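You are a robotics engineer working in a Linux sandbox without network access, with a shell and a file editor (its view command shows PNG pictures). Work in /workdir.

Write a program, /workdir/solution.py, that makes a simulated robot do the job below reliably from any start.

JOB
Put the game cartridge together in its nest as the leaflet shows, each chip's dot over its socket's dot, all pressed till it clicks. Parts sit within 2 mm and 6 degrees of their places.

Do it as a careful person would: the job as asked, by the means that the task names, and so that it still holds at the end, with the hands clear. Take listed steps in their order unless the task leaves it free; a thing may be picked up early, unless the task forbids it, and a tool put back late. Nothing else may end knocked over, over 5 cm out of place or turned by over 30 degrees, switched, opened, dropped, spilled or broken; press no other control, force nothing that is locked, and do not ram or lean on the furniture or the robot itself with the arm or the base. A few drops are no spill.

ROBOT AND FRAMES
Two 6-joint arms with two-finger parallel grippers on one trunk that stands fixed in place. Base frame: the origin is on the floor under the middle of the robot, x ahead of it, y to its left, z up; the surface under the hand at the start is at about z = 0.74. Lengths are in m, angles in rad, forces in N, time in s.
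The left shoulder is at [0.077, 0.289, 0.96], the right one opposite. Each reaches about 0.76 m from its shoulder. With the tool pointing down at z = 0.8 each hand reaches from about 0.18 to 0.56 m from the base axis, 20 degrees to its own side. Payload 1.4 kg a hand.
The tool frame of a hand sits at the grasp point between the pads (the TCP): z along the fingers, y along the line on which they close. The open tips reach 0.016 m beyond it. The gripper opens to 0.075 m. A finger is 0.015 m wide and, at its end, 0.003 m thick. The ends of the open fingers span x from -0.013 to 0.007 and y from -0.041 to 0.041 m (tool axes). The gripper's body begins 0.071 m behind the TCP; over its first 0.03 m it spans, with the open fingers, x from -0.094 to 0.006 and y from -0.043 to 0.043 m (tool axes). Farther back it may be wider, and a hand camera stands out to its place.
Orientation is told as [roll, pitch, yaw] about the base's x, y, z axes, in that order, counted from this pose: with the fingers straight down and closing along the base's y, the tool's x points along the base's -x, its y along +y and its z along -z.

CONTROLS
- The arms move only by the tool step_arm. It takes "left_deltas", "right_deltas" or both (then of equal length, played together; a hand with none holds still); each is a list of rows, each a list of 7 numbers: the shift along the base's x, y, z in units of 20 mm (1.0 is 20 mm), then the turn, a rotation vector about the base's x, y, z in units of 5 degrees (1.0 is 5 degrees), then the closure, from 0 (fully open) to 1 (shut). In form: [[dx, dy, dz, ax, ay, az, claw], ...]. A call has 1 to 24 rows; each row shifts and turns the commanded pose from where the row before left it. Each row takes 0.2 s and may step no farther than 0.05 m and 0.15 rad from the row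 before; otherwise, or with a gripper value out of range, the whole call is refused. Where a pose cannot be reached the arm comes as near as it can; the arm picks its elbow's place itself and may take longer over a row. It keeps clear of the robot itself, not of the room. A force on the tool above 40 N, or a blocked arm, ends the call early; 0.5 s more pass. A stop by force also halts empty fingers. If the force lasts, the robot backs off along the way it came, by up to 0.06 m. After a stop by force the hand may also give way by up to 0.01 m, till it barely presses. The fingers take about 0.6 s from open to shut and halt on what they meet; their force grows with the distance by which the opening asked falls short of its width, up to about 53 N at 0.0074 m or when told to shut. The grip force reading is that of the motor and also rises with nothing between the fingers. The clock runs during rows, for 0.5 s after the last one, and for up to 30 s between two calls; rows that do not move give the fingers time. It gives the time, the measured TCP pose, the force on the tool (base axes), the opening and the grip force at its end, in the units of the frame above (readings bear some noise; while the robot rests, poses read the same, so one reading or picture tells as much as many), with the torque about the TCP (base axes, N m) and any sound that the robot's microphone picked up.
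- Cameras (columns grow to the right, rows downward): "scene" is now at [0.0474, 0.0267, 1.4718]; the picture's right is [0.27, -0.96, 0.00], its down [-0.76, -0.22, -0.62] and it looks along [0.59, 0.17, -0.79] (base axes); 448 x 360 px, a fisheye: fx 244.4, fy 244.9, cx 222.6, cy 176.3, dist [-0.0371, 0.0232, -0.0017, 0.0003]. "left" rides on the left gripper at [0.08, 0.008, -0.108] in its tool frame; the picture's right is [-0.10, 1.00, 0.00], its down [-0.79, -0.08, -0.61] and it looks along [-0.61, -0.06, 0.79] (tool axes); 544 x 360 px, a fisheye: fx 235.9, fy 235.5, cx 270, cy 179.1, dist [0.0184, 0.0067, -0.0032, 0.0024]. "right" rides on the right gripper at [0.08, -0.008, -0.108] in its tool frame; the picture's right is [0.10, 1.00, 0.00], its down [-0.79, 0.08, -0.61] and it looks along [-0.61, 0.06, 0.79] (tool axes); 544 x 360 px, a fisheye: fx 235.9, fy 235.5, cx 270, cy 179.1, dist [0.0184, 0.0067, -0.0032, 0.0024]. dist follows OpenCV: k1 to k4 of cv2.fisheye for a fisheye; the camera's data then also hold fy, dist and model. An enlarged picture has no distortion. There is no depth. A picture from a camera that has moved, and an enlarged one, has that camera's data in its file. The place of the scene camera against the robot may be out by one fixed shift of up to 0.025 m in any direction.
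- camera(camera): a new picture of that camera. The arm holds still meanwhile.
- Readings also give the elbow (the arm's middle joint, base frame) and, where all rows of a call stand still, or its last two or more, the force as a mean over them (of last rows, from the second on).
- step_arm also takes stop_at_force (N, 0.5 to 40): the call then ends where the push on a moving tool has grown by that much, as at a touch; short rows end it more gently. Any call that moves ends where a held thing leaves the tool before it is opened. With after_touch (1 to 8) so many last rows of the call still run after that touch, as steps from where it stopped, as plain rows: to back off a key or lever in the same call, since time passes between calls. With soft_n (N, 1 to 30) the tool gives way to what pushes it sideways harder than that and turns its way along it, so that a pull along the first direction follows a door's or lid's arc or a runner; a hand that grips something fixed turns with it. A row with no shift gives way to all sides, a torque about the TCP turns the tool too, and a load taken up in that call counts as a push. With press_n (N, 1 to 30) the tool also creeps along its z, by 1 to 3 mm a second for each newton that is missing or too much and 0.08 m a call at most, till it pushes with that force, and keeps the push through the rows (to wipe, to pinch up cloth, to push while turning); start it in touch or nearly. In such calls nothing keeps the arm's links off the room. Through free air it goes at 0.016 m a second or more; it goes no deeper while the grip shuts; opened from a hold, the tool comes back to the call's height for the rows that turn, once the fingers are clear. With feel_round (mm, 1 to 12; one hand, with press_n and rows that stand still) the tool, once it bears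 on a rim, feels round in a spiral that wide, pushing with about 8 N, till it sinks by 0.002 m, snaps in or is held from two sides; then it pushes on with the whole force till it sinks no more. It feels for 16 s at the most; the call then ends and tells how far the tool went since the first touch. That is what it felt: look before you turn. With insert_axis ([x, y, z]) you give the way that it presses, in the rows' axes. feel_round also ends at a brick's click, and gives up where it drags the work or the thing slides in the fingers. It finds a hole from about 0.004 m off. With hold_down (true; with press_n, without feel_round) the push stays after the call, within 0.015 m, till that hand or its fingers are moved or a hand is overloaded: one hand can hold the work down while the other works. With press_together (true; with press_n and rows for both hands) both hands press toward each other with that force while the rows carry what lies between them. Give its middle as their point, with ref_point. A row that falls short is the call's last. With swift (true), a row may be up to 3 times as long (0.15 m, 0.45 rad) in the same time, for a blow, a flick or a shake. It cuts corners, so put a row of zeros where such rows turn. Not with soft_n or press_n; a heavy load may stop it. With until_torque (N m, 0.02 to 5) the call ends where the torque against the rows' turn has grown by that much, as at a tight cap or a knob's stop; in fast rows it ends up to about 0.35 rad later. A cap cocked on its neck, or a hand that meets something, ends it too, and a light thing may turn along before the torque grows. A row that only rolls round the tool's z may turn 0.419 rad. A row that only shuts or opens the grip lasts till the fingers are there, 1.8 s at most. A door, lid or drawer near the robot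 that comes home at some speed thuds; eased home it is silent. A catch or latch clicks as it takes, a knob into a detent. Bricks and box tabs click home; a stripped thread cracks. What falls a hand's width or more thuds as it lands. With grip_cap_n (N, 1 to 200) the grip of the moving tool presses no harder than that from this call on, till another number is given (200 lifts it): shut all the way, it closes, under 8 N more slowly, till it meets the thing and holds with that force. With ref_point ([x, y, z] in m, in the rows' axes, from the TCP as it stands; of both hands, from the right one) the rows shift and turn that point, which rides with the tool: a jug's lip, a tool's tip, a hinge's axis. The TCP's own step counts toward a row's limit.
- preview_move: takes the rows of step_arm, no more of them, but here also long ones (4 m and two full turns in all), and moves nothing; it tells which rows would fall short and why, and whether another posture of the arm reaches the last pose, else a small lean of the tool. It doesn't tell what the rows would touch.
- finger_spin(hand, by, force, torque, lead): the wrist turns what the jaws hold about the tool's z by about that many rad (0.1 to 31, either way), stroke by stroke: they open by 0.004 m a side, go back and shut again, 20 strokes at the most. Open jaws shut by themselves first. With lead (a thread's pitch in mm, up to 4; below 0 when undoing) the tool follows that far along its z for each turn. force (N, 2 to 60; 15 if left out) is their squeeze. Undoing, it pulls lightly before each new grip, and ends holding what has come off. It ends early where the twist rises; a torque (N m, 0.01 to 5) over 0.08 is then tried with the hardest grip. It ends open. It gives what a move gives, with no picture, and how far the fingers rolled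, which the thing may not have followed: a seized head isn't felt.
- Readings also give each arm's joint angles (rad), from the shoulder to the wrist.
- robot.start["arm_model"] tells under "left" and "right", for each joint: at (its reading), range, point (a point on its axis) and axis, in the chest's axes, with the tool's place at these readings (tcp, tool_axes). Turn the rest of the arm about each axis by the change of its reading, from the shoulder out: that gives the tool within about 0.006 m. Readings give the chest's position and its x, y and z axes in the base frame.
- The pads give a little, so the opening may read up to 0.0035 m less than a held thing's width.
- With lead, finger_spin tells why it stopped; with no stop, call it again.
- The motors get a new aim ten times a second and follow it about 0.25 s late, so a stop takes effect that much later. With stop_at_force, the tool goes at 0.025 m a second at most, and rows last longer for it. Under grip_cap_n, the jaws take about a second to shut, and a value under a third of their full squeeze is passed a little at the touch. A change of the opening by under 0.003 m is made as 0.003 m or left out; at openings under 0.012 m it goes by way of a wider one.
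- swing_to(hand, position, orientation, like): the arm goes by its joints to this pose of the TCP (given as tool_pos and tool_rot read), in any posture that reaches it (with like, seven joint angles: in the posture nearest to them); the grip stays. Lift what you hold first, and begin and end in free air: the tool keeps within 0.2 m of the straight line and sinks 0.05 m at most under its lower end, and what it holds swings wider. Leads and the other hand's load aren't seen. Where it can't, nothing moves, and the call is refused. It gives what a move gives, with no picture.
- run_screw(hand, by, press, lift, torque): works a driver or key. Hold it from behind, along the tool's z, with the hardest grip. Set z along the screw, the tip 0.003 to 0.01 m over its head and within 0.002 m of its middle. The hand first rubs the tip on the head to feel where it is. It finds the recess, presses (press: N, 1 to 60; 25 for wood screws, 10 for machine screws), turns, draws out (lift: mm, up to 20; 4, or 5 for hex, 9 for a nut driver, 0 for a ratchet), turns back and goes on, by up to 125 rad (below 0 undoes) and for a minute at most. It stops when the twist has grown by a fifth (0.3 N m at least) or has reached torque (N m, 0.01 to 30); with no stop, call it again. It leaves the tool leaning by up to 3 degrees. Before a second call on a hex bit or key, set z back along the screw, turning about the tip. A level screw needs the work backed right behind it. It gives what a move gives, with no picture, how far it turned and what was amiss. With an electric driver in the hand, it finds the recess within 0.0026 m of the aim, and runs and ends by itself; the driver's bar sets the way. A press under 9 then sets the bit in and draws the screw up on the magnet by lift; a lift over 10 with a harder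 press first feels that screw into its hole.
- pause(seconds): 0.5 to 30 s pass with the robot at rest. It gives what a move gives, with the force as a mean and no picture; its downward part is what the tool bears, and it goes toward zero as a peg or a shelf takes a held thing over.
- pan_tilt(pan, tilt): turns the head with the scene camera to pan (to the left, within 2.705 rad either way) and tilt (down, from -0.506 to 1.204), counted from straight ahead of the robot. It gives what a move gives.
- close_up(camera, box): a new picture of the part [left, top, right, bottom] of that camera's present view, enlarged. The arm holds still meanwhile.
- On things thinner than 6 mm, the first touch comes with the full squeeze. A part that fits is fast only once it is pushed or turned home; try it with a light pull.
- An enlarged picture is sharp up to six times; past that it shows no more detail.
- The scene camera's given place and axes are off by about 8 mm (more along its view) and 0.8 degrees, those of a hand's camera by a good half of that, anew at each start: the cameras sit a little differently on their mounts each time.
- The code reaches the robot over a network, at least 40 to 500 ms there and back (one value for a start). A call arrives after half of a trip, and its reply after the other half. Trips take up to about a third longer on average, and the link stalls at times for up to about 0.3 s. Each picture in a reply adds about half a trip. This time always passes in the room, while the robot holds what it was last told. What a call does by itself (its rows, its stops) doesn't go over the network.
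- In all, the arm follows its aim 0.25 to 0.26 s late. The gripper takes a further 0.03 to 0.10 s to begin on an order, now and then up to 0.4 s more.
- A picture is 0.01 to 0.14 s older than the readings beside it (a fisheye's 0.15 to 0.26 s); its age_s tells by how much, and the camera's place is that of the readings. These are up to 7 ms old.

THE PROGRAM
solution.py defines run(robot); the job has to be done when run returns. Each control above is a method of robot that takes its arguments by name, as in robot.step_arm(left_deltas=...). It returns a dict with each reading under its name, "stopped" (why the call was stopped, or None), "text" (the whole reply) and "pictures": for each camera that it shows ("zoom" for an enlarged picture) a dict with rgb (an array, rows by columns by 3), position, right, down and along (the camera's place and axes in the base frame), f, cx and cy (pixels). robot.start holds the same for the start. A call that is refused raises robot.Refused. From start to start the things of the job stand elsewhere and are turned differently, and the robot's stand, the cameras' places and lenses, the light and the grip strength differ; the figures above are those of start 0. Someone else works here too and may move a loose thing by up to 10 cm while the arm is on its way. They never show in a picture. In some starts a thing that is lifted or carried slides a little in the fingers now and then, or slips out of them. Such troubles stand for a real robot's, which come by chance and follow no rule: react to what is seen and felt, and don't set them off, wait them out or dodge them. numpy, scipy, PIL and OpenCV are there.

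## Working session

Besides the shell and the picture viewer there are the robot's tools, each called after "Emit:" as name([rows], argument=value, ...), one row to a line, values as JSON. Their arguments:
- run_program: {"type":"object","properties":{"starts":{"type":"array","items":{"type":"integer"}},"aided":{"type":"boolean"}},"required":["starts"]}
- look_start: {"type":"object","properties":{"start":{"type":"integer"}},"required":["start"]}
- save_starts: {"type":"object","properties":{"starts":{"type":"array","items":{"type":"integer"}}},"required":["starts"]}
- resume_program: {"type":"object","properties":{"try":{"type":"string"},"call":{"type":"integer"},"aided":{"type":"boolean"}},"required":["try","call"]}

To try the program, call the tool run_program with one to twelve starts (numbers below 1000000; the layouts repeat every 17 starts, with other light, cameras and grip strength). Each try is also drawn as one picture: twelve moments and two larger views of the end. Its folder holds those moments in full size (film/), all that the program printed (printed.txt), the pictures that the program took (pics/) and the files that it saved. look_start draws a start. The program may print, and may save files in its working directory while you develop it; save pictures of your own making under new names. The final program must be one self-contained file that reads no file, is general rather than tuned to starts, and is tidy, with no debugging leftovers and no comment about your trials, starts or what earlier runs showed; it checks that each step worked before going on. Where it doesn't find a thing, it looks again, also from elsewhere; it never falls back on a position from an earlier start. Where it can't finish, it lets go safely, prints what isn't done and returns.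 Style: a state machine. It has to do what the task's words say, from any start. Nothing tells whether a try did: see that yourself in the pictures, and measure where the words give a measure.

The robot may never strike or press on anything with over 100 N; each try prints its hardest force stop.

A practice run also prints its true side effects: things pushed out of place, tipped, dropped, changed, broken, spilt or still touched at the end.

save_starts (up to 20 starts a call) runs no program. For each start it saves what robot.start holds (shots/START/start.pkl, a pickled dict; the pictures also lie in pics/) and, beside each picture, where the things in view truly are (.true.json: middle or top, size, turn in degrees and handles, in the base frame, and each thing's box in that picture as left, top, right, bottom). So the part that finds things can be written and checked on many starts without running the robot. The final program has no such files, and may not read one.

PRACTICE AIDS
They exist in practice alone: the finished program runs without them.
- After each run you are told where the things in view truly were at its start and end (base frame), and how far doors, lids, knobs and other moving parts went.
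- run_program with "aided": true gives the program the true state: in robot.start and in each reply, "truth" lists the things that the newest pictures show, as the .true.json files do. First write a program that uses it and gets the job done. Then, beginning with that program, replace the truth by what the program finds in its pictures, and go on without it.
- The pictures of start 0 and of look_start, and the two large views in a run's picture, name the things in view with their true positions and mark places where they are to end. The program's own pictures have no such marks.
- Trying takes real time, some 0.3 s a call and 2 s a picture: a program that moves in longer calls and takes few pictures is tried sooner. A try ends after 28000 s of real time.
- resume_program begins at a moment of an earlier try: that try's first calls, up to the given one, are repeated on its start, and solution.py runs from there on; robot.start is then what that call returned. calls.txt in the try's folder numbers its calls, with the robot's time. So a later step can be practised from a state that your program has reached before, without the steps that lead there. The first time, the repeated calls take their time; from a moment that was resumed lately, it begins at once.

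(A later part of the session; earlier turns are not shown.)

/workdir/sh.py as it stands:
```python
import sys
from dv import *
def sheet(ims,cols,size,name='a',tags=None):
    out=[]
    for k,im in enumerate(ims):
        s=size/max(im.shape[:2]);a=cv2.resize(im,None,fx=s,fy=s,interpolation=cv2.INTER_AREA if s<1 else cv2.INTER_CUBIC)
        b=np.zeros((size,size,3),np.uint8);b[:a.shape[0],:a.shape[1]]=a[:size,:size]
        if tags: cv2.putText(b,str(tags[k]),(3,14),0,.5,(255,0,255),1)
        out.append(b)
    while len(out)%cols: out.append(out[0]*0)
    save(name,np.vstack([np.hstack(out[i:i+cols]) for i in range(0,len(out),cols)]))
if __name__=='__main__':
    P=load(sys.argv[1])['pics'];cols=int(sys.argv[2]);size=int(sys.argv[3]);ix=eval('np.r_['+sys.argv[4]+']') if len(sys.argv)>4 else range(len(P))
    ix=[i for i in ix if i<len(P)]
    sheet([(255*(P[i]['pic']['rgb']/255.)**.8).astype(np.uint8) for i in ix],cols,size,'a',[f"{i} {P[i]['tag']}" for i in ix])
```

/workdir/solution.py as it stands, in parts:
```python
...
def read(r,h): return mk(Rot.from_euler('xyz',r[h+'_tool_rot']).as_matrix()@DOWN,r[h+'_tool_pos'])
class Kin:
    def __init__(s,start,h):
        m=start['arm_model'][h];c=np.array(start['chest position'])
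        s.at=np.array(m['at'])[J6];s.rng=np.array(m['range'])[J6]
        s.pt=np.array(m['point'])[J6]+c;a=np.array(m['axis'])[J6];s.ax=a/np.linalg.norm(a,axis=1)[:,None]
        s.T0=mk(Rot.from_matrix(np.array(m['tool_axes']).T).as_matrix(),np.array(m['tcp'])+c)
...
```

View /workdir/v/a.png

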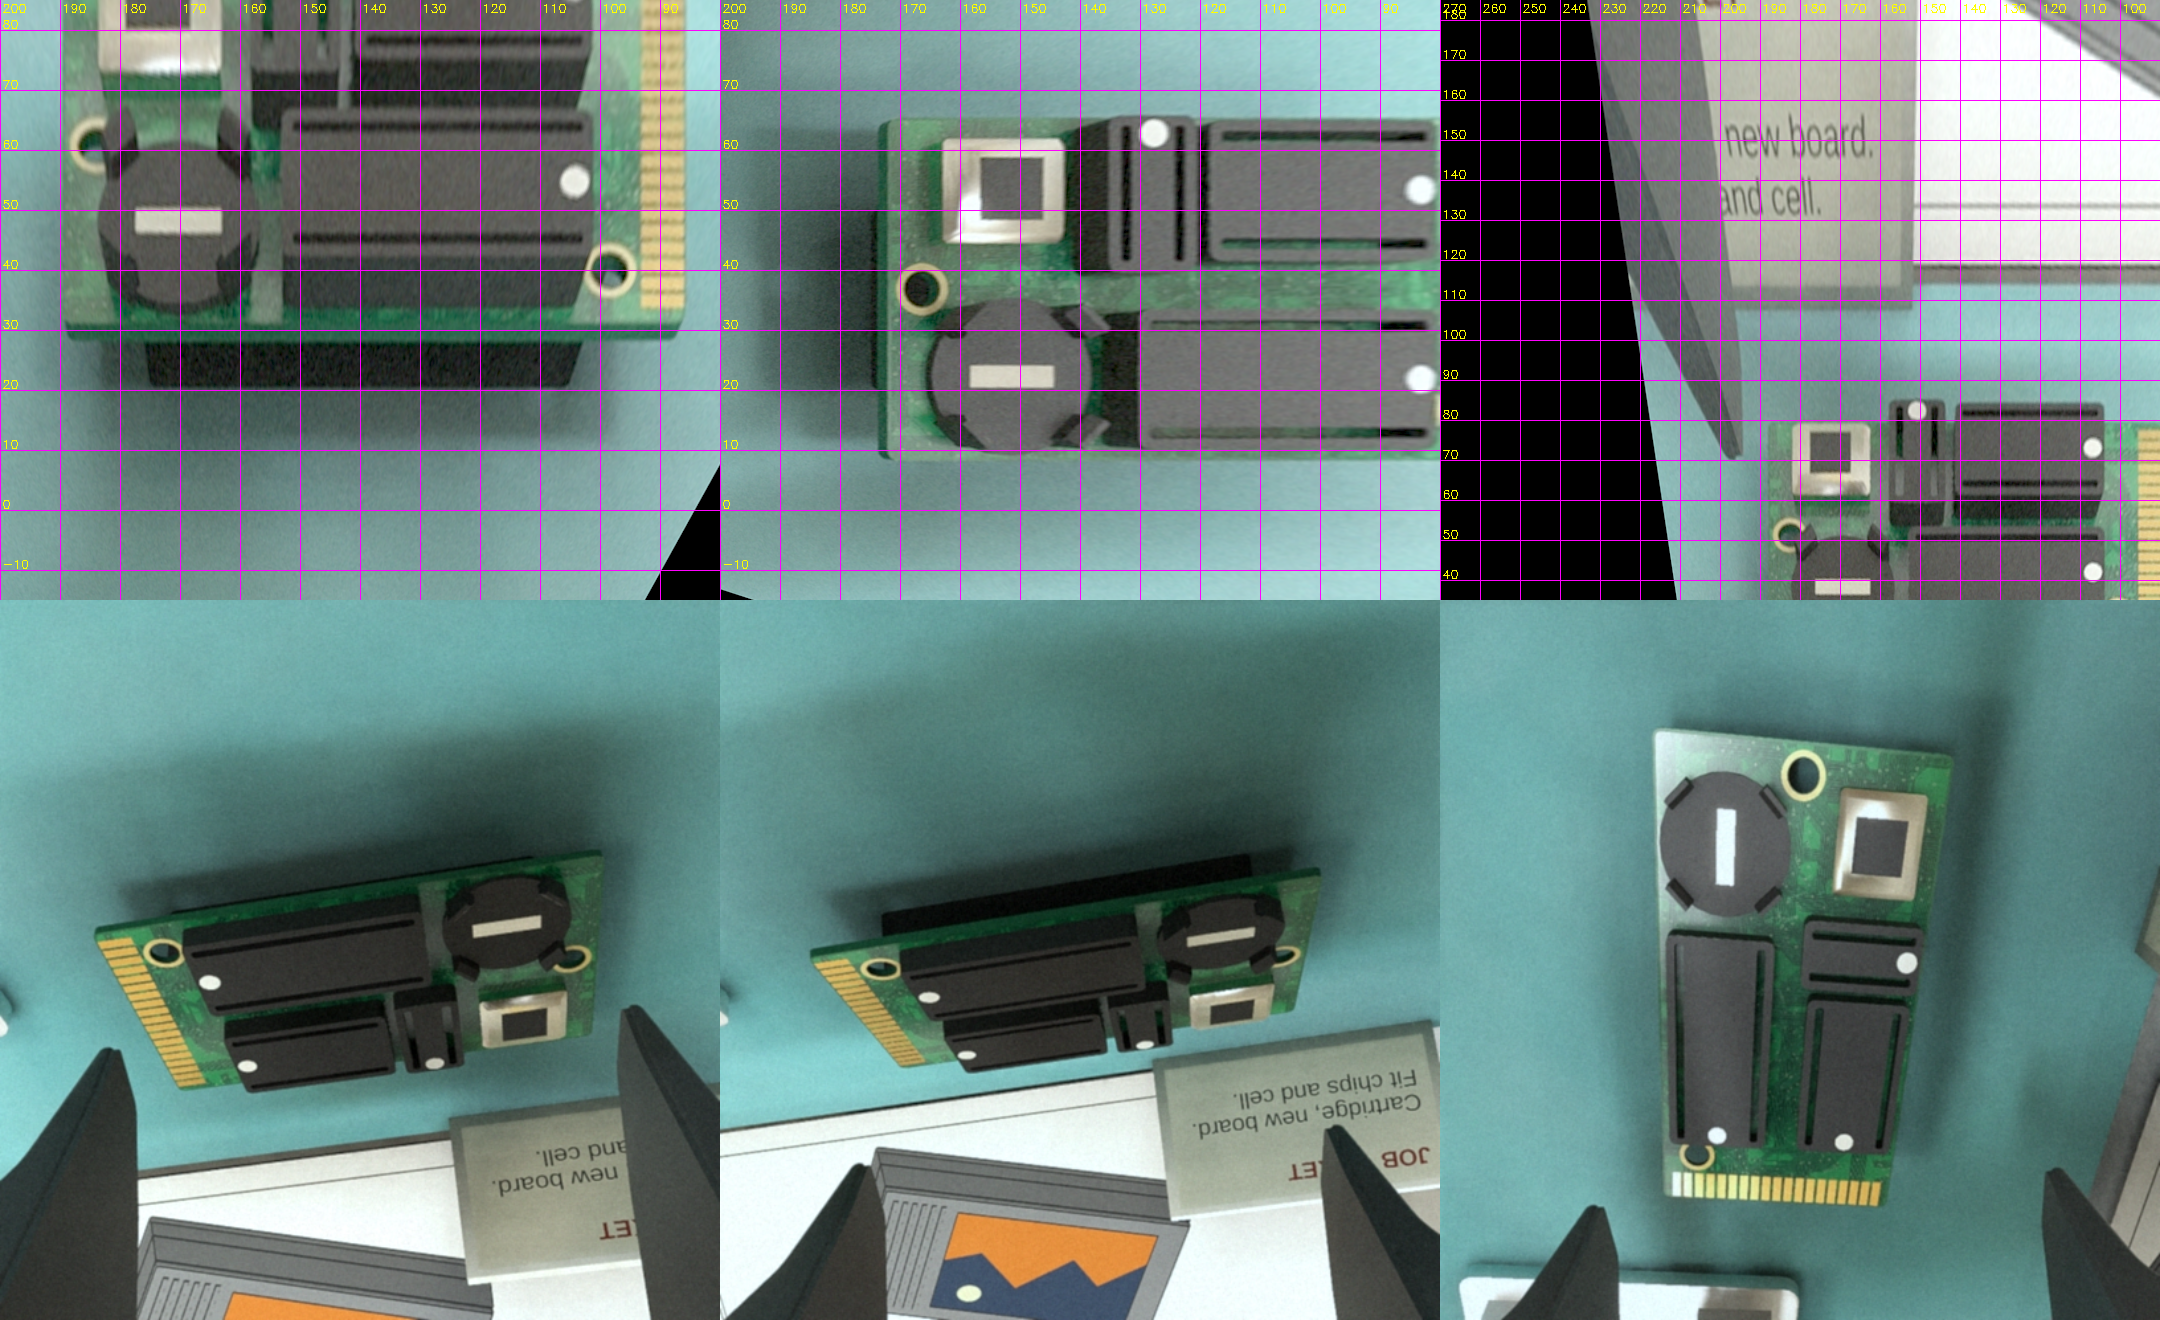

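```bash
mkdir -p /workdir/src; cd /workdir/src; cat > a_geometry.py <<'E'
"""Puts the game cartridge together in its nest.

Lengths are in mm and angles in rad unless a name says otherwise. Poses are 4 x 4
matrices in the tray's frame: its origin is on the mat under the middle of the nest,
x points to the leaflet and z up. A hand's pose is that of the middle of its fingertips.
"""
import itertools

import cv2
import numpy as np

# ---------------------------------------------------------------- rigid geometry

DEG = np.pi / 180
DOWN = np.diag([-1.0, 1.0, -1.0])


def rotation(vector):
    return cv2.Rodrigues(np.array(vector, float))[0]


def rotation_vector(matrix):
    axis = np.array([matrix[2, 1] - matrix[1, 2], matrix[0, 2] - matrix[2, 0],
                     matrix[1, 0] - matrix[0, 1]]) / 2
    sine, cosine = np.linalg.norm(axis), (np.trace(matrix) - 1) / 2
    if cosine < -0.99:
        return cv2.Rodrigues(np.ascontiguousarray(matrix))[0].ravel()
    return axis if sine < 1e-9 else axis * np.arctan2(sine, cosine) / sine


def pose(point=(0, 0, 0), axes=np.eye(3)):
    result = np.eye(4)
    result[:3, :3], result[:3, 3] = axes, point
    return result


def level(x, y, z, yaw_deg=0.0):
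    return pose((x, y, z), rotation((0, 0, yaw_deg * DEG)))


def hand_pose(point, yaw_deg, pitch_deg):
    """Fingers down; a positive pitch leans their tips away from the hand's camera."""
    return level(*point, yaw_deg) @ pose(axes=rotation((0, -pitch_deg * DEG, 0)) @ DOWN)


def inverse(frame):
    return pose(-frame[:3, :3].T @ frame[:3, 3], frame[:3, :3].T)


def carry(frame, points):
    return np.asarray(points) @ frame[:3, :3].T + frame[:3, 3]


def raised(frame, height):
    return pose((0, 0, height)) @ frame


def twist(step, centre):
    """The motion that shifts by step[:3] and turns by step[3:] about the centre."""
    axes = rotation(step[3:])
    return pose(centre - axes @ centre + step[:3], axes)


def gap(goal, frame):
    """The shift and turn that take a frame to its goal."""
    return np.r_[goal[:3, 3] - frame[:3, 3], rotation_vector(goal[:3, :3] @ frame[:3, :3].T)]


def yaw_of(frame):
    return np.arctan2(-frame[0, 1], frame[1, 1]) / DEG


def tilt_of(frame):
    return np.arccos(np.clip(frame[2, 2], -1, 1)) / DEG


def spread(shift, turn_deg, axes=np.eye(3)):
    """The covariance of a pose, from its standard deviations along the given axes."""
    both = np.kron(np.eye(2), axes)
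    deviations = np.r_[np.ones(3) * shift, np.ones(3) * turn_deg * DEG]
    return both @ np.diag(deviations ** 2) @ both.T


E
cat > b_shapes.py <<'E'
# ---------------------------------------------------------------- what the things look like

class Shape:
    """Points on a thing's visible edges, and boxes that fill its body.

    An edge's shade is 1 where its left side (the inside of an outline) is the brighter
    one, -1 where it is the darker one and 0 where the light decides.
    """

    def __init__(self, spacing=1.5):
        self.spacing = spacing
        self.points, self.tangents = np.zeros((0, 3)), np.zeros((0, 3))
        self.shades, self.boxes = np.zeros(0), np.zeros((0, 2, 3))

    def add(self, points, tangents, shade):
        self.points = np.vstack([self.points, points])
        self.tangents = np.vstack([self.tangents, np.broadcast_to(tangents, points.shape)])
        self.shades = np.r_[self.shades, np.broadcast_to(shade, len(points))]

    def line(self, start, end, shade=0, margin=0.7):
        span = np.subtract(end, start, dtype=float)
        length = np.linalg.norm(span)
        count = max(1, round((length - 2 * margin) / self.spacing))
        along = margin + (length - 2 * margin) * (np.arange(count) + 0.5) / count
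        self.add(start + np.outer(along, span / length), span / length, shade)

    def path(self, corners, z, shade=0, margin=0.7):
        for start, end in zip(corners, corners[1:]):
            self.line((*start, z), (*end, z), shade, margin)

    def rectangle(self, x, y, width, length, z, shade=0, margin=0.7):
        signs = (1, -1), (1, 1), (-1, 1), (-1, -1), (1, -1)
        self.path([(x + a * width / 2, y + b * length / 2) for a, b in signs], z, shade, margin)

    def circle(self, x, y, radius, z, shade=0):
        count = max(14, round(2 * np.pi * radius / self.spacing))
        angle = np.arange(count) * 2 * np.pi / count
        cos, sin, zero = np.cos(angle), np.sin(angle), np.zeros(count)
        self.add(np.c_[x + radius * cos, y + radius * sin, z + zero], np.c_[-sin, cos, zero], shade)

    def box(self, x, y, width, length, bottom, top):
        corners = [(x - width / 2, y - length / 2, bottom), (x + width / 2, y + length / 2, top)]
        self.boxes = np.concatenate([self.boxes, [corners]])

    def include(self, other, frame=np.eye(4), chosen=slice(None)):
        self.add(carry(frame, other.points[chosen]), other.tangents[chosen] @ frame[:3, :3].T,
                 other.shades[chosen])
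        return self


PEGS = (18, 34), (0, -40)


def nest_shape():
    """The nest with the back shell in it."""
    shape = Shape(2.0)
    shape.rectangle(0, 0, 85.7, 127.65, 5.75, 1, 5)
    shape.box(0, 0, 85, 127, 0, 5.75)
    shape.path([(-29, 50), (-29, -50), (29, -50), (29, 50)], 13.8)
    shape.path([(-26.5, 50), (-26.5, -47.5), (26.5, -47.5), (26.5, 50)], 13.8, -1)
    shape.line((26, 50, 8.1), (-26, 50, 8.1), -1)
    shape.box(0, -48.75, 58, 2.5, 5.75, 13.8)
    for y, left, right in (34, -26, 13), (-3, -26, 26), (-40, -26, -5), (-40, 5, 26):
        shape.line((left, y - 1.57, 11.5), (right, y - 1.57, 11.5), 1)
        shape.line((right, y + 1.57, 11.5), (left, y + 1.57, 11.5), 1)
    for x, y in PEGS:
        shape.circle(x, y, 4.56, 11.5, 1)
        shape.box(x, y, 3.5, 3.5, 11.5, 16.5)
    for a in -1, 1:
        shape.box(a * 27.75, 0, 2.5, 100, 5.75, 13.8)
        for b in -1, 1:
            top = [(31.5, 52.5), (31.5, 37.9), (36.07, 37.9), (36.07, 57.1), (16.9, 57.1),
                   (16.9, 52.5), (31.5, 52.5)]
            shape.path([(a * x, b * y) for x, y in top], 18.05, margin=0.5)
            shape.path([(a * 29.06, b * 37.9), (a * 29.06, b * 50.2), (a * 16.9, b * 50.2)], 15.8)
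            shape.box(a * 33.78, b * 47.5, 4.57, 19.2, 5.75, 18.05)
            shape.box(a * 26.48, b * 54.8, 19.17, 4.6, 5.75, 18.05)
    return shape


PADS = (50, -125, 10.2), (-20, -125, 10.2), (-90, -125, 10.2)
BOARD_FOAM, CELL_POST, SHIELD_BLOCK = (35, 140, 12), (15, -190, 9), (-55, -190, 8)
MAT_LOW, MAT_HIGH = np.array([-185, -240]), np.array([115, 240])
LEAFLET_FOOT, LEAFLET_LEAN = 120, 0.5


def tray_shape():
    """All that is fixed on the tray: the nest, the parts' holders and the job ticket."""
    shape = nest_shape()
    for x, y, top in PADS:
        shape.rectangle(x, y, 29.86, 51.93, 10, 0, 2)
        shape.rectangle(x, y, 29.86, 51.93, 0.2, -1, 2)
        shape.box(x, y, 29.7, 51.8, 0, 10)
    for (x, y, top), size in (BOARD_FOAM, (30, 70)), (CELL_POST, (9, 9)), (SHIELD_BLOCK, (12, 26)):
        shape.box(x, y, *size, 0, top)
    shape.box(110, 190, 12, 80, 0, 46)
    return shape


def board_shape():
    shape = Shape(2.0)
    shape.rectangle(0, 0, 50.6, 89.7, 1.6, 0, 2.5)
    shape.box(0, 0, 50.6, 89.7, 0, 1.6)
    shape.line((-23.5, 38.57, 1.6), (23.5, 38.57, 1.6), 1)
    for x, y in PEGS:
        shape.circle(x, y, 3.81, 1.6)
        shape.circle(x, y, 2.76, 1.6, -1)
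    for x, y, width, length in (13.5, 8, 20.09, 42.68), (-13.5, 13, 20.09, 32.54), (-13, -11.5, 22.36, 12.45):
        shape.rectangle(x, y, width, length, 6.07, 0, 2)
        shape.box(x, y, width, length, 1.6, 6.07)
    for side in -1, 1:
        shape.rectangle(13.5 + side * 7.62, 8, 1.64, 39.78, 6.07, -1, 0.6)
        shape.rectangle(-13.5 + side * 7.62, 13, 1.64, 29.6, 6.07, -1, 0.6)
        shape.rectangle(-13, -11.5 + side * 3.81, 19.46, 1.64, 6.07, -1, 0.6)
    for x, y in (13.5, 26.73), (-13.5, 26.65), (-21.56, -11.5):
        shape.circle(x, y, 1.88, 6.14, 1)
    shape.circle(13, -28, 11.62, 2.77)
    shape.rectangle(13, -28, 3.19, 12.18, 2.82, 1, 0.5)
    for a, b in itertools.product((-1, 1), repeat=2):
        shape.box(13 + a * 8, -28 + b * 8, 3, 3, 1.6, 6)
    shape.rectangle(-14, -30.5, 15.08, 17.07, 3.76, 0, 1.2)
    shape.box(-14, -30.5, 15.08, 17.07, 1.6, 3.76)
    shape.rectangle(-14, -30.5, 9.09, 9.09, 5.05, -1)
    shape.box(-14, -30.5, 9.09, 9.09, 1.6, 5.05)
    return shape


CHIP_HEIGHT = 7.3


def chip_shape(width, length, pins, pin_reach, dot, label_length=None):
    """A chip standing on its pins, with its dot toward +y."""
    shape = Shape(1.2)
    shape.rectangle(0, 0, width, length, CHIP_HEIGHT)
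    shape.box(0, 0, width, length, 3.5, CHIP_HEIGHT)
    shape.circle(0, dot, 1.88, CHIP_HEIGHT, 1)
    if label_length:
        shape.rectangle(0, -2.5, 11.13, label_length, CHIP_HEIGHT, 1)
    shoulder = CHIP_HEIGHT - 1.8
    for side, y in itertools.product((-1, 1), (np.arange(pins) - (pins - 1) / 2) * 2.54):
        shape.add(np.array([[side * pin_reach, y, shoulder]]), (0, side, 0), 1)
        for end in -1, 1:
            shape.add(np.array([[side * (pin_reach - 0.4), y + end * 0.775, shoulder]]), (-end, 0, 0), 1)
    return shape


def cell_shape():
    shape = Shape(0.8)
    shape.circle(0, 0, 9.7, 3.1)
    shape.box(0, 0, 18, 8, 0, 3.1)
    shape.box(0, 0, 8, 18, 0, 3.1)
    shape.box(0, 0, 13.6, 13.6, 0, 3.1)
    return shape


def shield_shape():
    shape = Shape(0.8)
    shape.rectangle(0, 0, 18.1, 20.05, 5.1, 0, 1.2)
    shape.box(0, 0, 18.1, 20.05, 0, 5.1)
    return shape


def front_shape():
    shape = Shape(2.0)
    shape.rectangle(0, 0, 58, 100, 12, 0, 2)
    shape.box(0, 0, 58, 100, 0, 12)
    shape.rectangle(0, 7.9, 46.08, 66.2, 12)
    shape.circle(14.55, -13.35, 4.05, 12, 1)
    shape.path([(0, -25.2), (-5.5, -13.3), (9.3, 1.25), (-7.3, 17.2), (3.8, 27.8), (-9.1, 41)], 12, 1)
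    return shape


FINGER_FRONT = 6.4


def finger_section(height):
    """A finger's back edge, inner face and outer face at this height above its tip."""
    return -6.44 - 0.842 * height, 0.03 * height - 0.16, max(2.8 + 0.173 * height, 0.412 * height - 3.62)


def finger_corners(side, opening, heights):
    corners = []
    for height in heights:
        back, inner, outer = finger_section(height)
        corners += [(x, side * (opening / 2 + y), -height)
                    for x, y in ((FINGER_FRONT, inner), (FINGER_FRONT, outer), (back, inner), (back, inner + 2.8))]
    return np.array(corners)


def fingers_shape(opening):
    """The outline of both fingers as their own camera sees it."""
    shape = Shape(0.7)
    for side in -1, 1:
        for low, high in (2, 26), (31, 50):
            shape.line(*finger_corners(side, opening, (low, high))[[1, 5]], -side, 0)
        shape.line(*finger_corners(side, opening, (2, 35))[[2, 6]], side, 0)
        inner, end = side * (opening / 2 - 0.16), side * (opening / 2 + 1.9)
        shape.line((4.4, inner, -0.1), (-2.1, inner, -0.1), side, 0)
        shape.add(np.array([(6.2, end + y, -0.1) for y in np.linspace(-0.3, 0.3, 6)]), (0, 1, 0), 1)
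    return shape


E
cat > c_vision.py <<'E'
# ---------------------------------------------------------------- fitting shapes to pictures

def camera_pose(picture):
    left, _, right = np.linalg.svd(np.c_[picture["right"], picture["down"], picture["along"]])
    return pose(1000 * np.array(picture["position"]), left @ right)


def slopes(image, blur):
    smooth = cv2.GaussianBlur(image.astype(np.float32), (0, 0), blur)
    return cv2.Sobel(smooth, -1, 1, 0) / 8, cv2.Sobel(smooth, -1, 0, 1) / 8


def sample(image, pixels, method=cv2.INTER_LINEAR):
    return cv2.remap(image, pixels.astype(np.float32), None, method, borderMode=cv2.BORDER_REPLICATE)


class Fit:
    """The motion that lays a shape on a picture, and how well it then agrees with it."""

    def __init__(self, motion, information, matched, seen):
        self.motion, self.information, self.matched, self.seen = motion, information, matched, seen
        self.quality = matched / max(seen, 20)


class View:
    """An enlarged picture, with the pose of its camera."""

    DIRECTIONS = 16

    def __init__(self, picture, camera):
        self.rgb, self.camera = picture["rgb"], camera
        self.focal, self.middle = picture["f"], np.array([picture["cx"], picture["cy"]])
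        self.covered = np.zeros(self.rgb.shape[:2], np.uint8)
        self.slopes = {blur: slopes(self.rgb, blur) for blur in (1.0, 1.6)}

    def project(self, points):
        local = (points - self.camera[:3, 3]) @ self.camera[:3, :3]
        return local[..., :2] / np.maximum(local[..., 2:], 1) * self.focal + self.middle

    def cover(self, corners, margin=3):
        """Leaves out the part of the picture that a convex body hides."""
        hull = cv2.convexHull(np.round(self.project(corners)).astype(np.int32))
        cv2.fillConvexPoly(self.covered, hull, 1)
        cv2.polylines(self.covered, [hull], True, 1, 2 * margin)

    def clear(self, pixels):
        size = np.array(self.rgb.shape[1::-1])
        held = np.clip(pixels, 0, size - 1).astype(int)
        inside = ((pixels > 4) & (pixels < size - 5)).all(-1)
        return inside & (self.covered[held[..., 1], held[..., 0]] == 0)

    def unhidden(self, shape, frame, solids):
        """The edges of a shape that none of the solids, (shape, pose) pairs, hides."""
        points = carry(frame, shape.points)
        seen = np.ones(len(points), bool)
        for solid, place in solids:
            starts = carry(inverse(place), points)[:, None]
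            rays = carry(inverse(place), self.camera[:3, 3]) - starts + 1e-9
            low, high = (solid.boxes[:, 0] + 0.1 - starts) / rays, (solid.boxes[:, 1] - 0.1 - starts) / rays
            enter, leave = np.minimum(low, high).max(2), np.maximum(low, high).min(2)
            seen &= ~(leave > np.maximum(enter, 0) + 1e-3).any(1)
        return Shape().include(shape, frame, seen)

    def find_edges(self, points, tangents, shades, reach):
        """For each point, the picture's edge nearest to it, sought across its direction."""
        pixels = self.project(points)
        along = self.project(points + 0.1 * tangents) - pixels
        normals = np.c_[along[:, 1], -along[:, 0]] / (np.linalg.norm(along, axis=1)[:, None] + 1e-9)
        offsets = np.arange(-reach - 1, reach + 1.01, 0.5)
        grid = pixels[:, None] + offsets[:, None] * normals[:, None]
        dx, dy = (sample(s, grid, cv2.INTER_CUBIC) for s in self.slopes[1.0 if reach < 6 else 1.6])
        nx, ny = normals[:, None, :1], normals[:, None, 1:]
        across, askew = dx * nx + dy * ny, dx * ny - dy * nx
        strength = np.sqrt((across ** 2).mean(2))
        before, here, after = strength[:, :-2], strength[:, 1:-1], strength[:, 2:]
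        fitting = (across.sum(2) * shades[:, None] >= 0) & (strength > 1.5 * np.sqrt((askew ** 2).mean(2)))
        peaks = (here >= before) & (here > after) & (here > 1.2) & fitting[:, 1:-1]
        merit = peaks * np.sqrt(here) * np.exp(-0.5 * (offsets[1:-1] / (0.6 * reach)) ** 2)
        best = np.arange(len(points)), merit.argmax(1)
        bend = before[best] - 2 * here[best] + after[best] - 1e-9
        offset = offsets[1:-1][best[1]] + np.clip(0.25 * (before[best] - after[best]) / bend, -0.5, 0.5)
        found = pixels + offset[:, None] * normals
        seen = self.clear(pixels)
        weights = here[best] / (here[best] + 4) * (merit[best] > 0) * seen * self.clear(found)
        return found, normals, weights, seen

    def fit(self, edges, centre, doubt, guess=np.eye(4), reaches=(7, 5, 4, 3, 2, 2)):
        """Moves the edges about the centre, within the doubt (a covariance), onto the picture's."""
        if len(edges.points) < 10:
            return Fit(guess, np.zeros((6, 6)), 0, 0)
        prior, motion, axes = np.linalg.inv(doubt), guess, self.camera[:3, :3]
        for reach in reaches:
            found, normals, weights, seen = self.find_edges(
                carry(motion, edges.points), edges.tangents @ motion[:3, :3].T, edges.shades, reach)
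            for _ in range(3):
                points, pivot = carry(motion, edges.points), carry(motion, centre)
                local = (points - self.camera[:3, 3]) @ axes
                depth = np.maximum(local[:, 2:], 1)
                errors = ((self.project(points) - found) * normals).sum(1)
                push = np.c_[normals, -(normals * local[:, :2] / depth).sum(1)] * self.focal / depth @ axes.T
                jacobian = np.c_[push, np.cross(points - pivot, push)]
                trust = weights / (1 + (errors / (0.3 * reach)) ** 2)
                information = jacobian.T @ (jacobian * trust[:, None])
                moved = np.r_[pivot - centre, rotation_vector(motion[:3, :3])]
                step = np.linalg.solve(information + prior, -jacobian.T @ (trust * errors) - prior @ moved)
                motion = twist(step, pivot) @ motion
        return Fit(motion, information, int(((np.abs(errors) < 1) & (weights > 0)).sum()), int(seen.sum()))

    def edge_maps(self, corner, cells, cell):
        """Seen from above on the corner's level: the strength of edges, by direction and shade."""
        rows, columns = np.mgrid[0:cells[0], 0:cells[1]]
        pixels = self.project(corner + cell * np.dstack([rows, columns, 0 * rows]))
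        footprint = cell * self.focal / np.linalg.norm(corner - self.camera[:3, 3])
        dy, dx = slopes(sample(cv2.GaussianBlur(self.rgb, (0, 0), 0.35 * footprint), pixels), 0.8)
        total = (dx ** 2 + dy ** 2).mean(2) + 1
        clear, widen, maps = self.clear(pixels), np.ones((3, 3), np.uint8), {}
        half = self.DIRECTIONS // 2
        for k in range(half):
            across = dx * np.float32(np.cos(k * np.pi / half)) + dy * np.float32(np.sin(k * np.pi / half))
            power = (across ** 2).mean(2)
            strength = np.sqrt(power) / (np.sqrt(power) + 4) * (power / total) ** 3
            rising = across.sum(2) > 0
            for keys, keep in ((((k, 0), (k + half, 0)), 1), (((k, 1), (k + half, -1)), rising),
                               (((k, -1), (k + half, 1)), ~rising)):
                layer = (strength * keep).astype(np.float32)
                layer = 0.5 * (layer + cv2.dilate(layer, widen))
                layer = (layer - 0.7 * cv2.blur(layer, (11, 11))) * clear
                maps.update(dict.fromkeys(keys, layer))
        return maps

    def search(self, edges, guesses, reach, cell, count=3):
        """The best few of the guesses (motions of the edges), each also shifted level by up to reach."""
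        if len(edges.points) < 10:
            return []
        chosen = np.linspace(0, len(edges.points) - 1, min(len(edges.points), 160)).astype(int)
        eye, plane = self.camera[:3, 3], np.median(edges.points[:, 2])

        def flatten(points):
            return (eye + (points - eye) * (plane - eye[2]) / (points[..., 2:] - eye[2]))[..., :2]

        points = np.array([carry(guess, edges.points[chosen]) for guess in guesses])
        tangents = np.array([edges.tangents[chosen] @ guess[:3, :3].T for guess in guesses])
        flat = flatten(points)
        along = flatten(points + 0.1 * tangents) - flat
        bins = np.round(np.arctan2(along[..., 0], -along[..., 1]) * self.DIRECTIONS / (2 * np.pi))
        bins = bins.astype(int) % self.DIRECTIONS
        steps = np.ceil(np.ones(2) * reach / cell).astype(int)
        origin = flat.min((0, 1))
        starts = np.round((flat - origin) / cell).astype(int)
        size = 2 * steps + 1
        maps = self.edge_maps(np.r_[origin - steps * cell, plane], starts.max((0, 1)) + size, cell)
        ranked = []
        for guess, corners, directions, places in zip(guesses, starts, bins, points):
            score = np.zeros(size, np.float32)
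            for (i, j), direction, shade in zip(corners, directions, edges.shades[chosen]):
                score += maps[direction, shade][i:i + size[0], j:j + size[1]]
            for _ in range(2):
                peak = np.array(np.unravel_index(score.argmax(), size))
                shift = np.r_[(peak - steps) * cell, 0]
                ranked.append((score.max(), pose(shift) @ guess, places + shift))
                cv2.circle(score, (int(peak[1]), int(peak[0])), 4, -1e3, -1)
        best = []
        for _, motion, places in sorted(ranked, key=lambda entry: -entry[0]):
            if all(np.linalg.norm(places - other, axis=1).mean() > 3 * cell for _, other in best):
                best.append((motion, places))
                if len(best) == count:
                    break
        return [motion for motion, _ in best]


E
cd ..; cat > build.py <<'E'
import glob,sys
src=''.join(open(f).read() for f in sorted(glob.glob('/workdir/src/[a-y]_*.py')))
open('/workdir/core.py','w').write(src.rstrip()+'\n')
if len(sys.argv)>1:
    open('/workdir/solution.py','w').write(src.rstrip()+'\n'+''.join('\n\n'+open(f).read() for f in sys.argv[1:] if f!='final'))
E
python3 build.py; cat > t1.py <<'E'
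from core import *
import pickle,time
from sh import sheet
np.set_printoptions(precision=2,suppress=True,linewidth=200)
def load(run): return pickle.load(open(f'runs/{run}/out.pkl','rb'))
def draw(v,sets,s=1.5):
    im=cv2.resize((255*(v.rgb/255.)**.75).astype(np.uint8),None,fx=s,fy=s,interpolation=cv2.INTER_CUBIC)
    cs,_=cv2.findContours(v.covered,cv2.RETR_LIST,cv2.CHAIN_APPROX_SIMPLE);cv2.drawContours(im,[(c*s).astype(np.int32) for c in cs],-1,(0,0,255),1)
    for P,c in zip(sets,[(255,0,0),(255,255,0),(0,255,255),(255,0,255),(0,255,0)]*3):
        for u in np.clip((v.project(P)+.5)*s-.5,-999,9999): cv2.circle(im,tuple(int(x) for x in np.round(u*16)),14,c,-1,cv2.LINE_AA,4)
    return im
if __name__=='__main__':
    from kin0 import read
    tray=tray_shape();ims=[]
    # fingers
    for run,ix in[('005_start0',[0,2,4]),('005_start10',[0,5]),('006_start6',[0])]:
        for i in ix:
            p=load(run)['pics'][i];h=p['hand'];T=read(p['read'],h);T[:3,3]*=1e3;X=inverse(T@pose((0,0,16)))@camera_pose(p['pic'])
            v=View(p['pic'],X);e=fingers_shape(p['read'][h+'_gripper_width']*1e3);t=time.time()
            gs=v.search(e,[pose((0,0,z)) for z in(-12,-8,-4,0,4,8,12)],15,.7)
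            fs=[v.fit(e,np.zeros(3),spread(8,.5),g) for g in gs];f=max(fs,key=lambda f:f.matched)
            print(run,[round(f.quality,2) for f in fs],gap(f.motion,np.eye(4))*[1,1,1,57,57,57],np.sqrt(np.diag(np.linalg.inv(f.information+np.linalg.inv(spread(8,.5)))))[:3],round(time.time()-t,2))
            ims.append(draw(v,[carry(f.motion,e.points)]))
    sheet(ims,3,600)
E
python3 t1.py
```

```text
005_start0 [0.15, 0.15, 0.15] [ 6.68  1.59  2.2   0.08  0.02 -0.15] [0.26 0.12 0.45] 0.05
005_start0 [0.11, 0.14, 0.11] [ 7.44  1.25  1.19 -0.02 -0.01 -0.03] [0.27 0.11 0.48] 0.05
005_start0 [0.27, 0.27, 0.28] [ 5.37  1.76  5.13 -0.01  0.24  0.35] [0.36 0.12 0.66] 0.04
005_start10 [0.06, 0.08, 0.08] [-3.24 -1.04  6.2  -0.42 -0.18  0.27] [0.46 0.19 0.77] 0.05
005_start10 [0.14, 0.13, 0.14] [-3.74 -0.64  6.5  -0.26 -0.02  0.34] [0.28 0.15 0.51] 0.05
006_start6 [0.08, 0.1, 0.08] [-5.89 -2.96  9.34 -1.   -0.76  0.8 ] [0.32 0.33 0.76] 0.05
```

View /workdir/v/a.png

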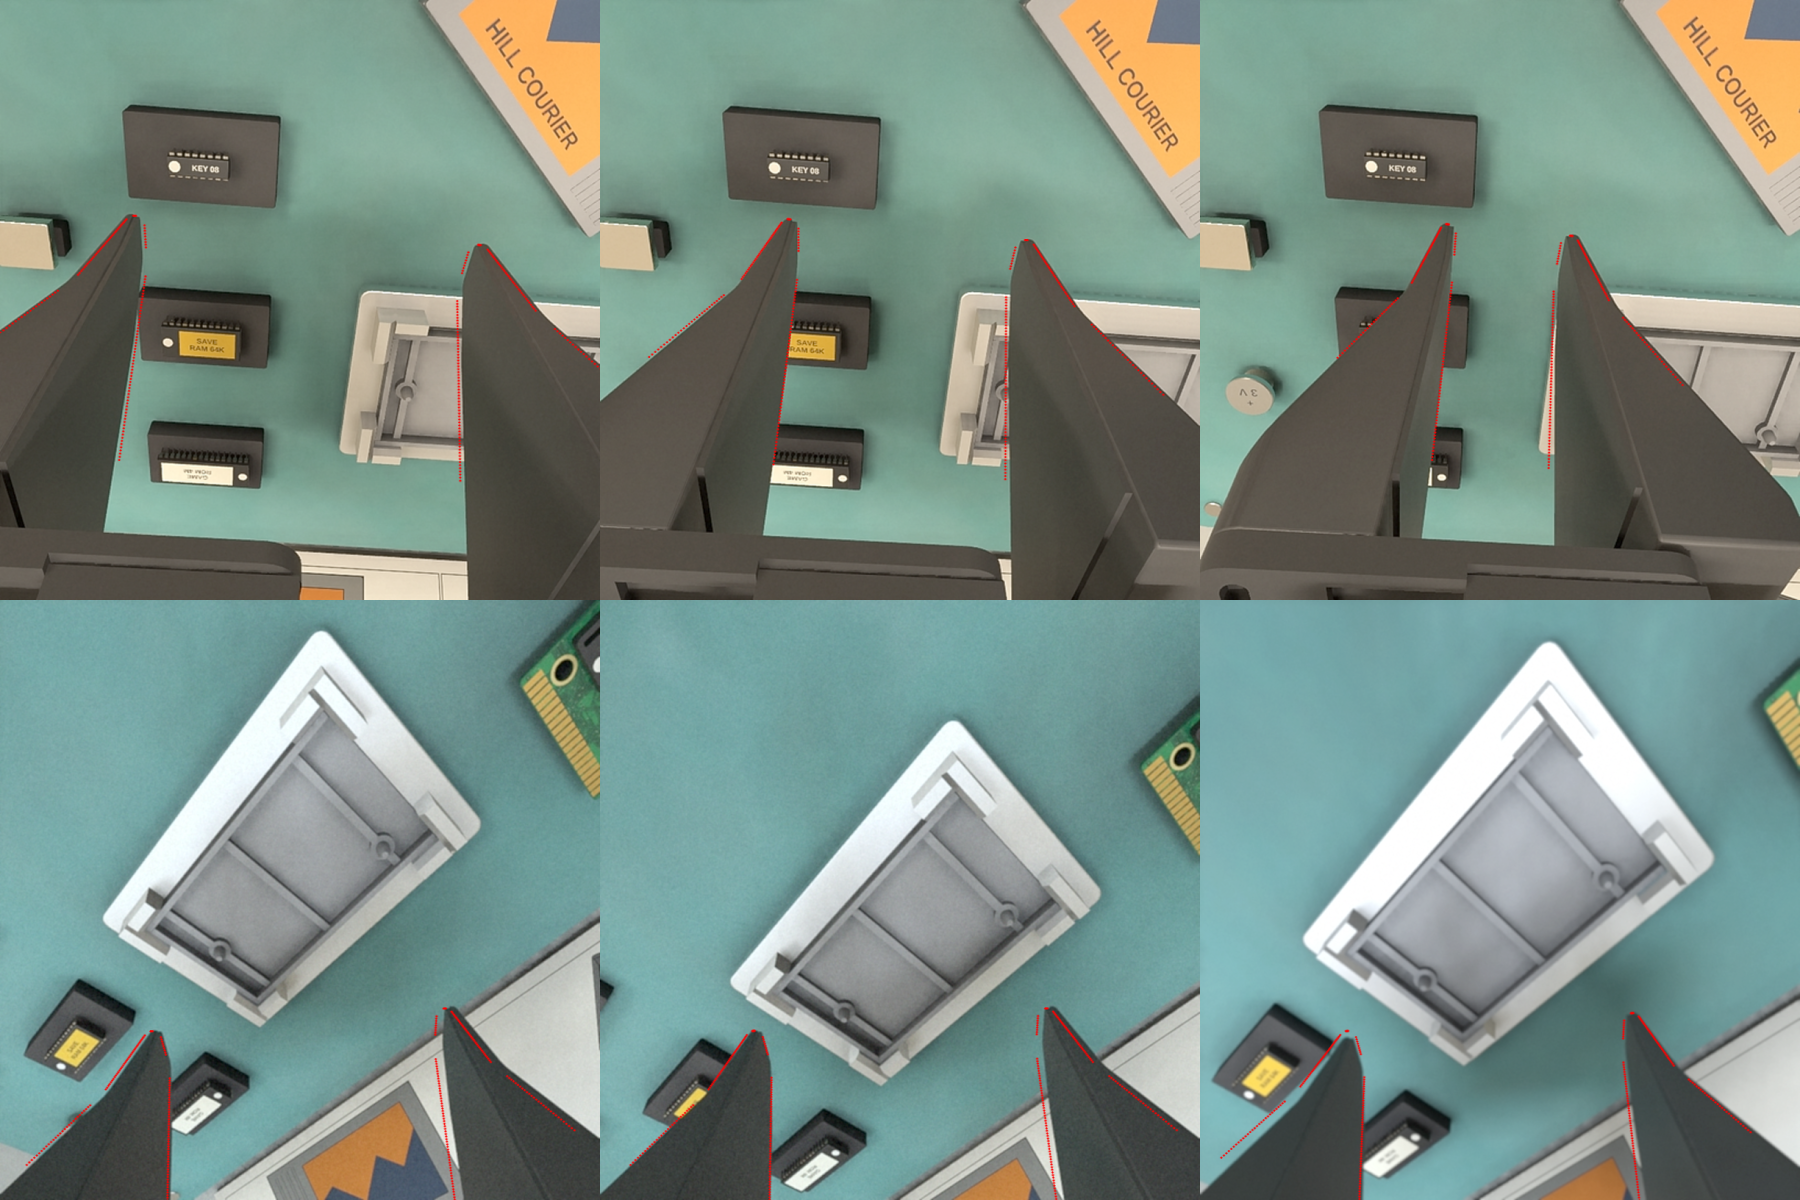

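```bash
cd /workdir; python3 - <<'E'
s=open('src/b_shapes.py').read()
s=s.replace("[[1, 5]], -side, 0)","[[1, 5]], side, 0)").replace("[[2, 6]], side, 0)","[[2, 6]], -side, 0)").replace("(-2.1, inner, -0.1), side, 0)","(-2.1, inner, -0.1), -side, 0)")
open('src/b_shapes.py','w').write(s)
s=open('t1.py').read()
s=s.replace("v=View(p['pic'],X);e=fingers_shape(p['read'][h+'_gripper_width']*1e3)","v=View(p['pic'],pose(axes=DOWN)@X);e=Shape().include(fingers_shape(p['read'][h+'_gripper_width']*1e3),pose(axes=DOWN))")
open('t1.py','w').write(s)
E
python3 build.py; python3 t1.py; python3 - <<'E'
import pickle,numpy as np
s=pickle.load(open('/workdir/shots/0/start.pkl','rb'));print({k:v for k,v in s['pictures']['scene'].items() if k!='rgb'});print(s['arm_model']['left']);print(s.keys())
o=pickle.load(open('/workdir/runs/002_start10/out.pkl','rb'));print(type(o),o.keys() if isinstance(o,dict) else '')
E
ls runs/002_start10/pics runs/003_start0/pics | head -40
```

```text
005_start0 [0.87, 0.87, 0.87] [-8.12  1.45  0.79 -0.21 -0.07  0.15] [0.07 0.07 0.12] 0.05
005_start0 [0.81, 0.81, 0.81] [-8.23  1.4   1.02 -0.15 -0.11  0.28] [0.08 0.05 0.18] 0.05
005_start0 [0.75, 0.75, 0.75] [-8.15  1.54  0.47 -0.23 -0.02  0.24] [0.14 0.05 0.37] 0.04
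005_start10 [0.87, 0.87, 0.87] [ 2.21  0.47 -3.98  0.18 -0.59 -0.19] [0.08 0.07 0.15] 0.05
005_start10 [0.86, 0.86, 0.86] [ 2.52  0.36 -3.93  0.21 -0.59 -0.11] [0.09 0.07 0.15] 0.05
006_start6 [0.88, 0.89, 0.88] [ 6.21 -2.59 -7.09 -0.16 -0.74 -0.06] [0.1  0.07 0.17] 0.05
{'position': array([0.0474, 0.0267, 1.4718]), 'right': array([ 0.274 , -0.9617,  0.    ]), 'down': array([-0.7563, -0.2154, -0.6177]), 'along': array([ 0.5941,  0.1692, -0.7864]), 'f': 244.4, 'cx': 222.6, 'cy': 176.3, 'fy': 244.9, 'dist': array([-0.0371,  0.0232, -0.0017,  0.0003]), 'model': 'fisheye', 'age_s': 0.188}
{'at': [0.55501, 0.29217, 0.0, 1.54479, 1.30149, 1.5598, 0.54629], 'range': [[-2.58309, 3.01942], [-1.53589, 2.05949], [0.0, 0.0], [0.03491, 3.05433], [-1.53589, 1.53589], [0.03491, 3.10669], [-2.05949, 2.05949]], 'point': [[0.06, 0.3, -0.0409], [0.077, 0.2894, 0.0], [0.077, 0.2894, 0.0], [0.1416, 0.2494, 0.2528], [0.3559, 0.1165, 0.2463], [0.3897, 0.0956, 0.1724], [0.356, 0.116, 0.137]], 'axis': [[0.0, 0.0, -1.0], [0.527, 0.8499, 0.0], [0.0, 0.0, 0.0], [0.527, 0.8499, 0.0], [0.527, 0.8499, 0.0], [0.8499, -0.527, 0.0031], [0.0032, 0.011, 0.9999]], 'slides': [False, False, False, False, False, False, False], 'tcp': [0.3116, 0.1149, 0.0061], 'tool_axes': [[-1.0, 0.0087, 0.0031], [0.0087, 0.9999, -0.0111], [-0.0032, -0.011, -0.9999]]}
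dict_keys(['stopped', 'text', 'time_s', 'left_tool_pos', 'left_tool_rot', 'left_wrist_force', 'left_moment', 'left_gripper_width', 'left_finger_force', 'left_joint angles', 'left_elbow', 'right_tool_pos', 'right_tool_rot', 'right_wrist_force', 'right_moment', 'right_gripper_width', 'right_finger_force', 'right_joint angles', 'right_elbow', 'chest position', 'chest axes', 'head pan, tilt', 'pictures', 'arm_model'])
<class 'dict'> dict_keys(['leaf', 'leaf1', 'leaf2', 'leaf3', 'leaf4', 'tray', 'board', 'nest', 'chips'])
runs/002_start10/pics:
000_left.json
000_left.png
000_right.json
000_right.png
000_scene.json
000_scene.png
001_zoom.json
001_zoom.png
002_zoom.json
002_zoom.png
003_zoom.json
003_zoom.png
004_zoom.json
004_zoom.png
005_zoom.json
005_zoom.png
006_zoom.json
006_zoom.png
007_zoom.json
007_zoom.png
008_zoom.json
008_zoom.png
009_zoom.json
009_zoom.png

runs/003_start0/pics:
000_left.json
000_left.png
000_right.json
000_right.png
000_scene.json
000_scene.png
003_right.json
003_right.png
004_zoom.json
004_zoom.png
048_right.json
048_right.png
049_zoom.json
```

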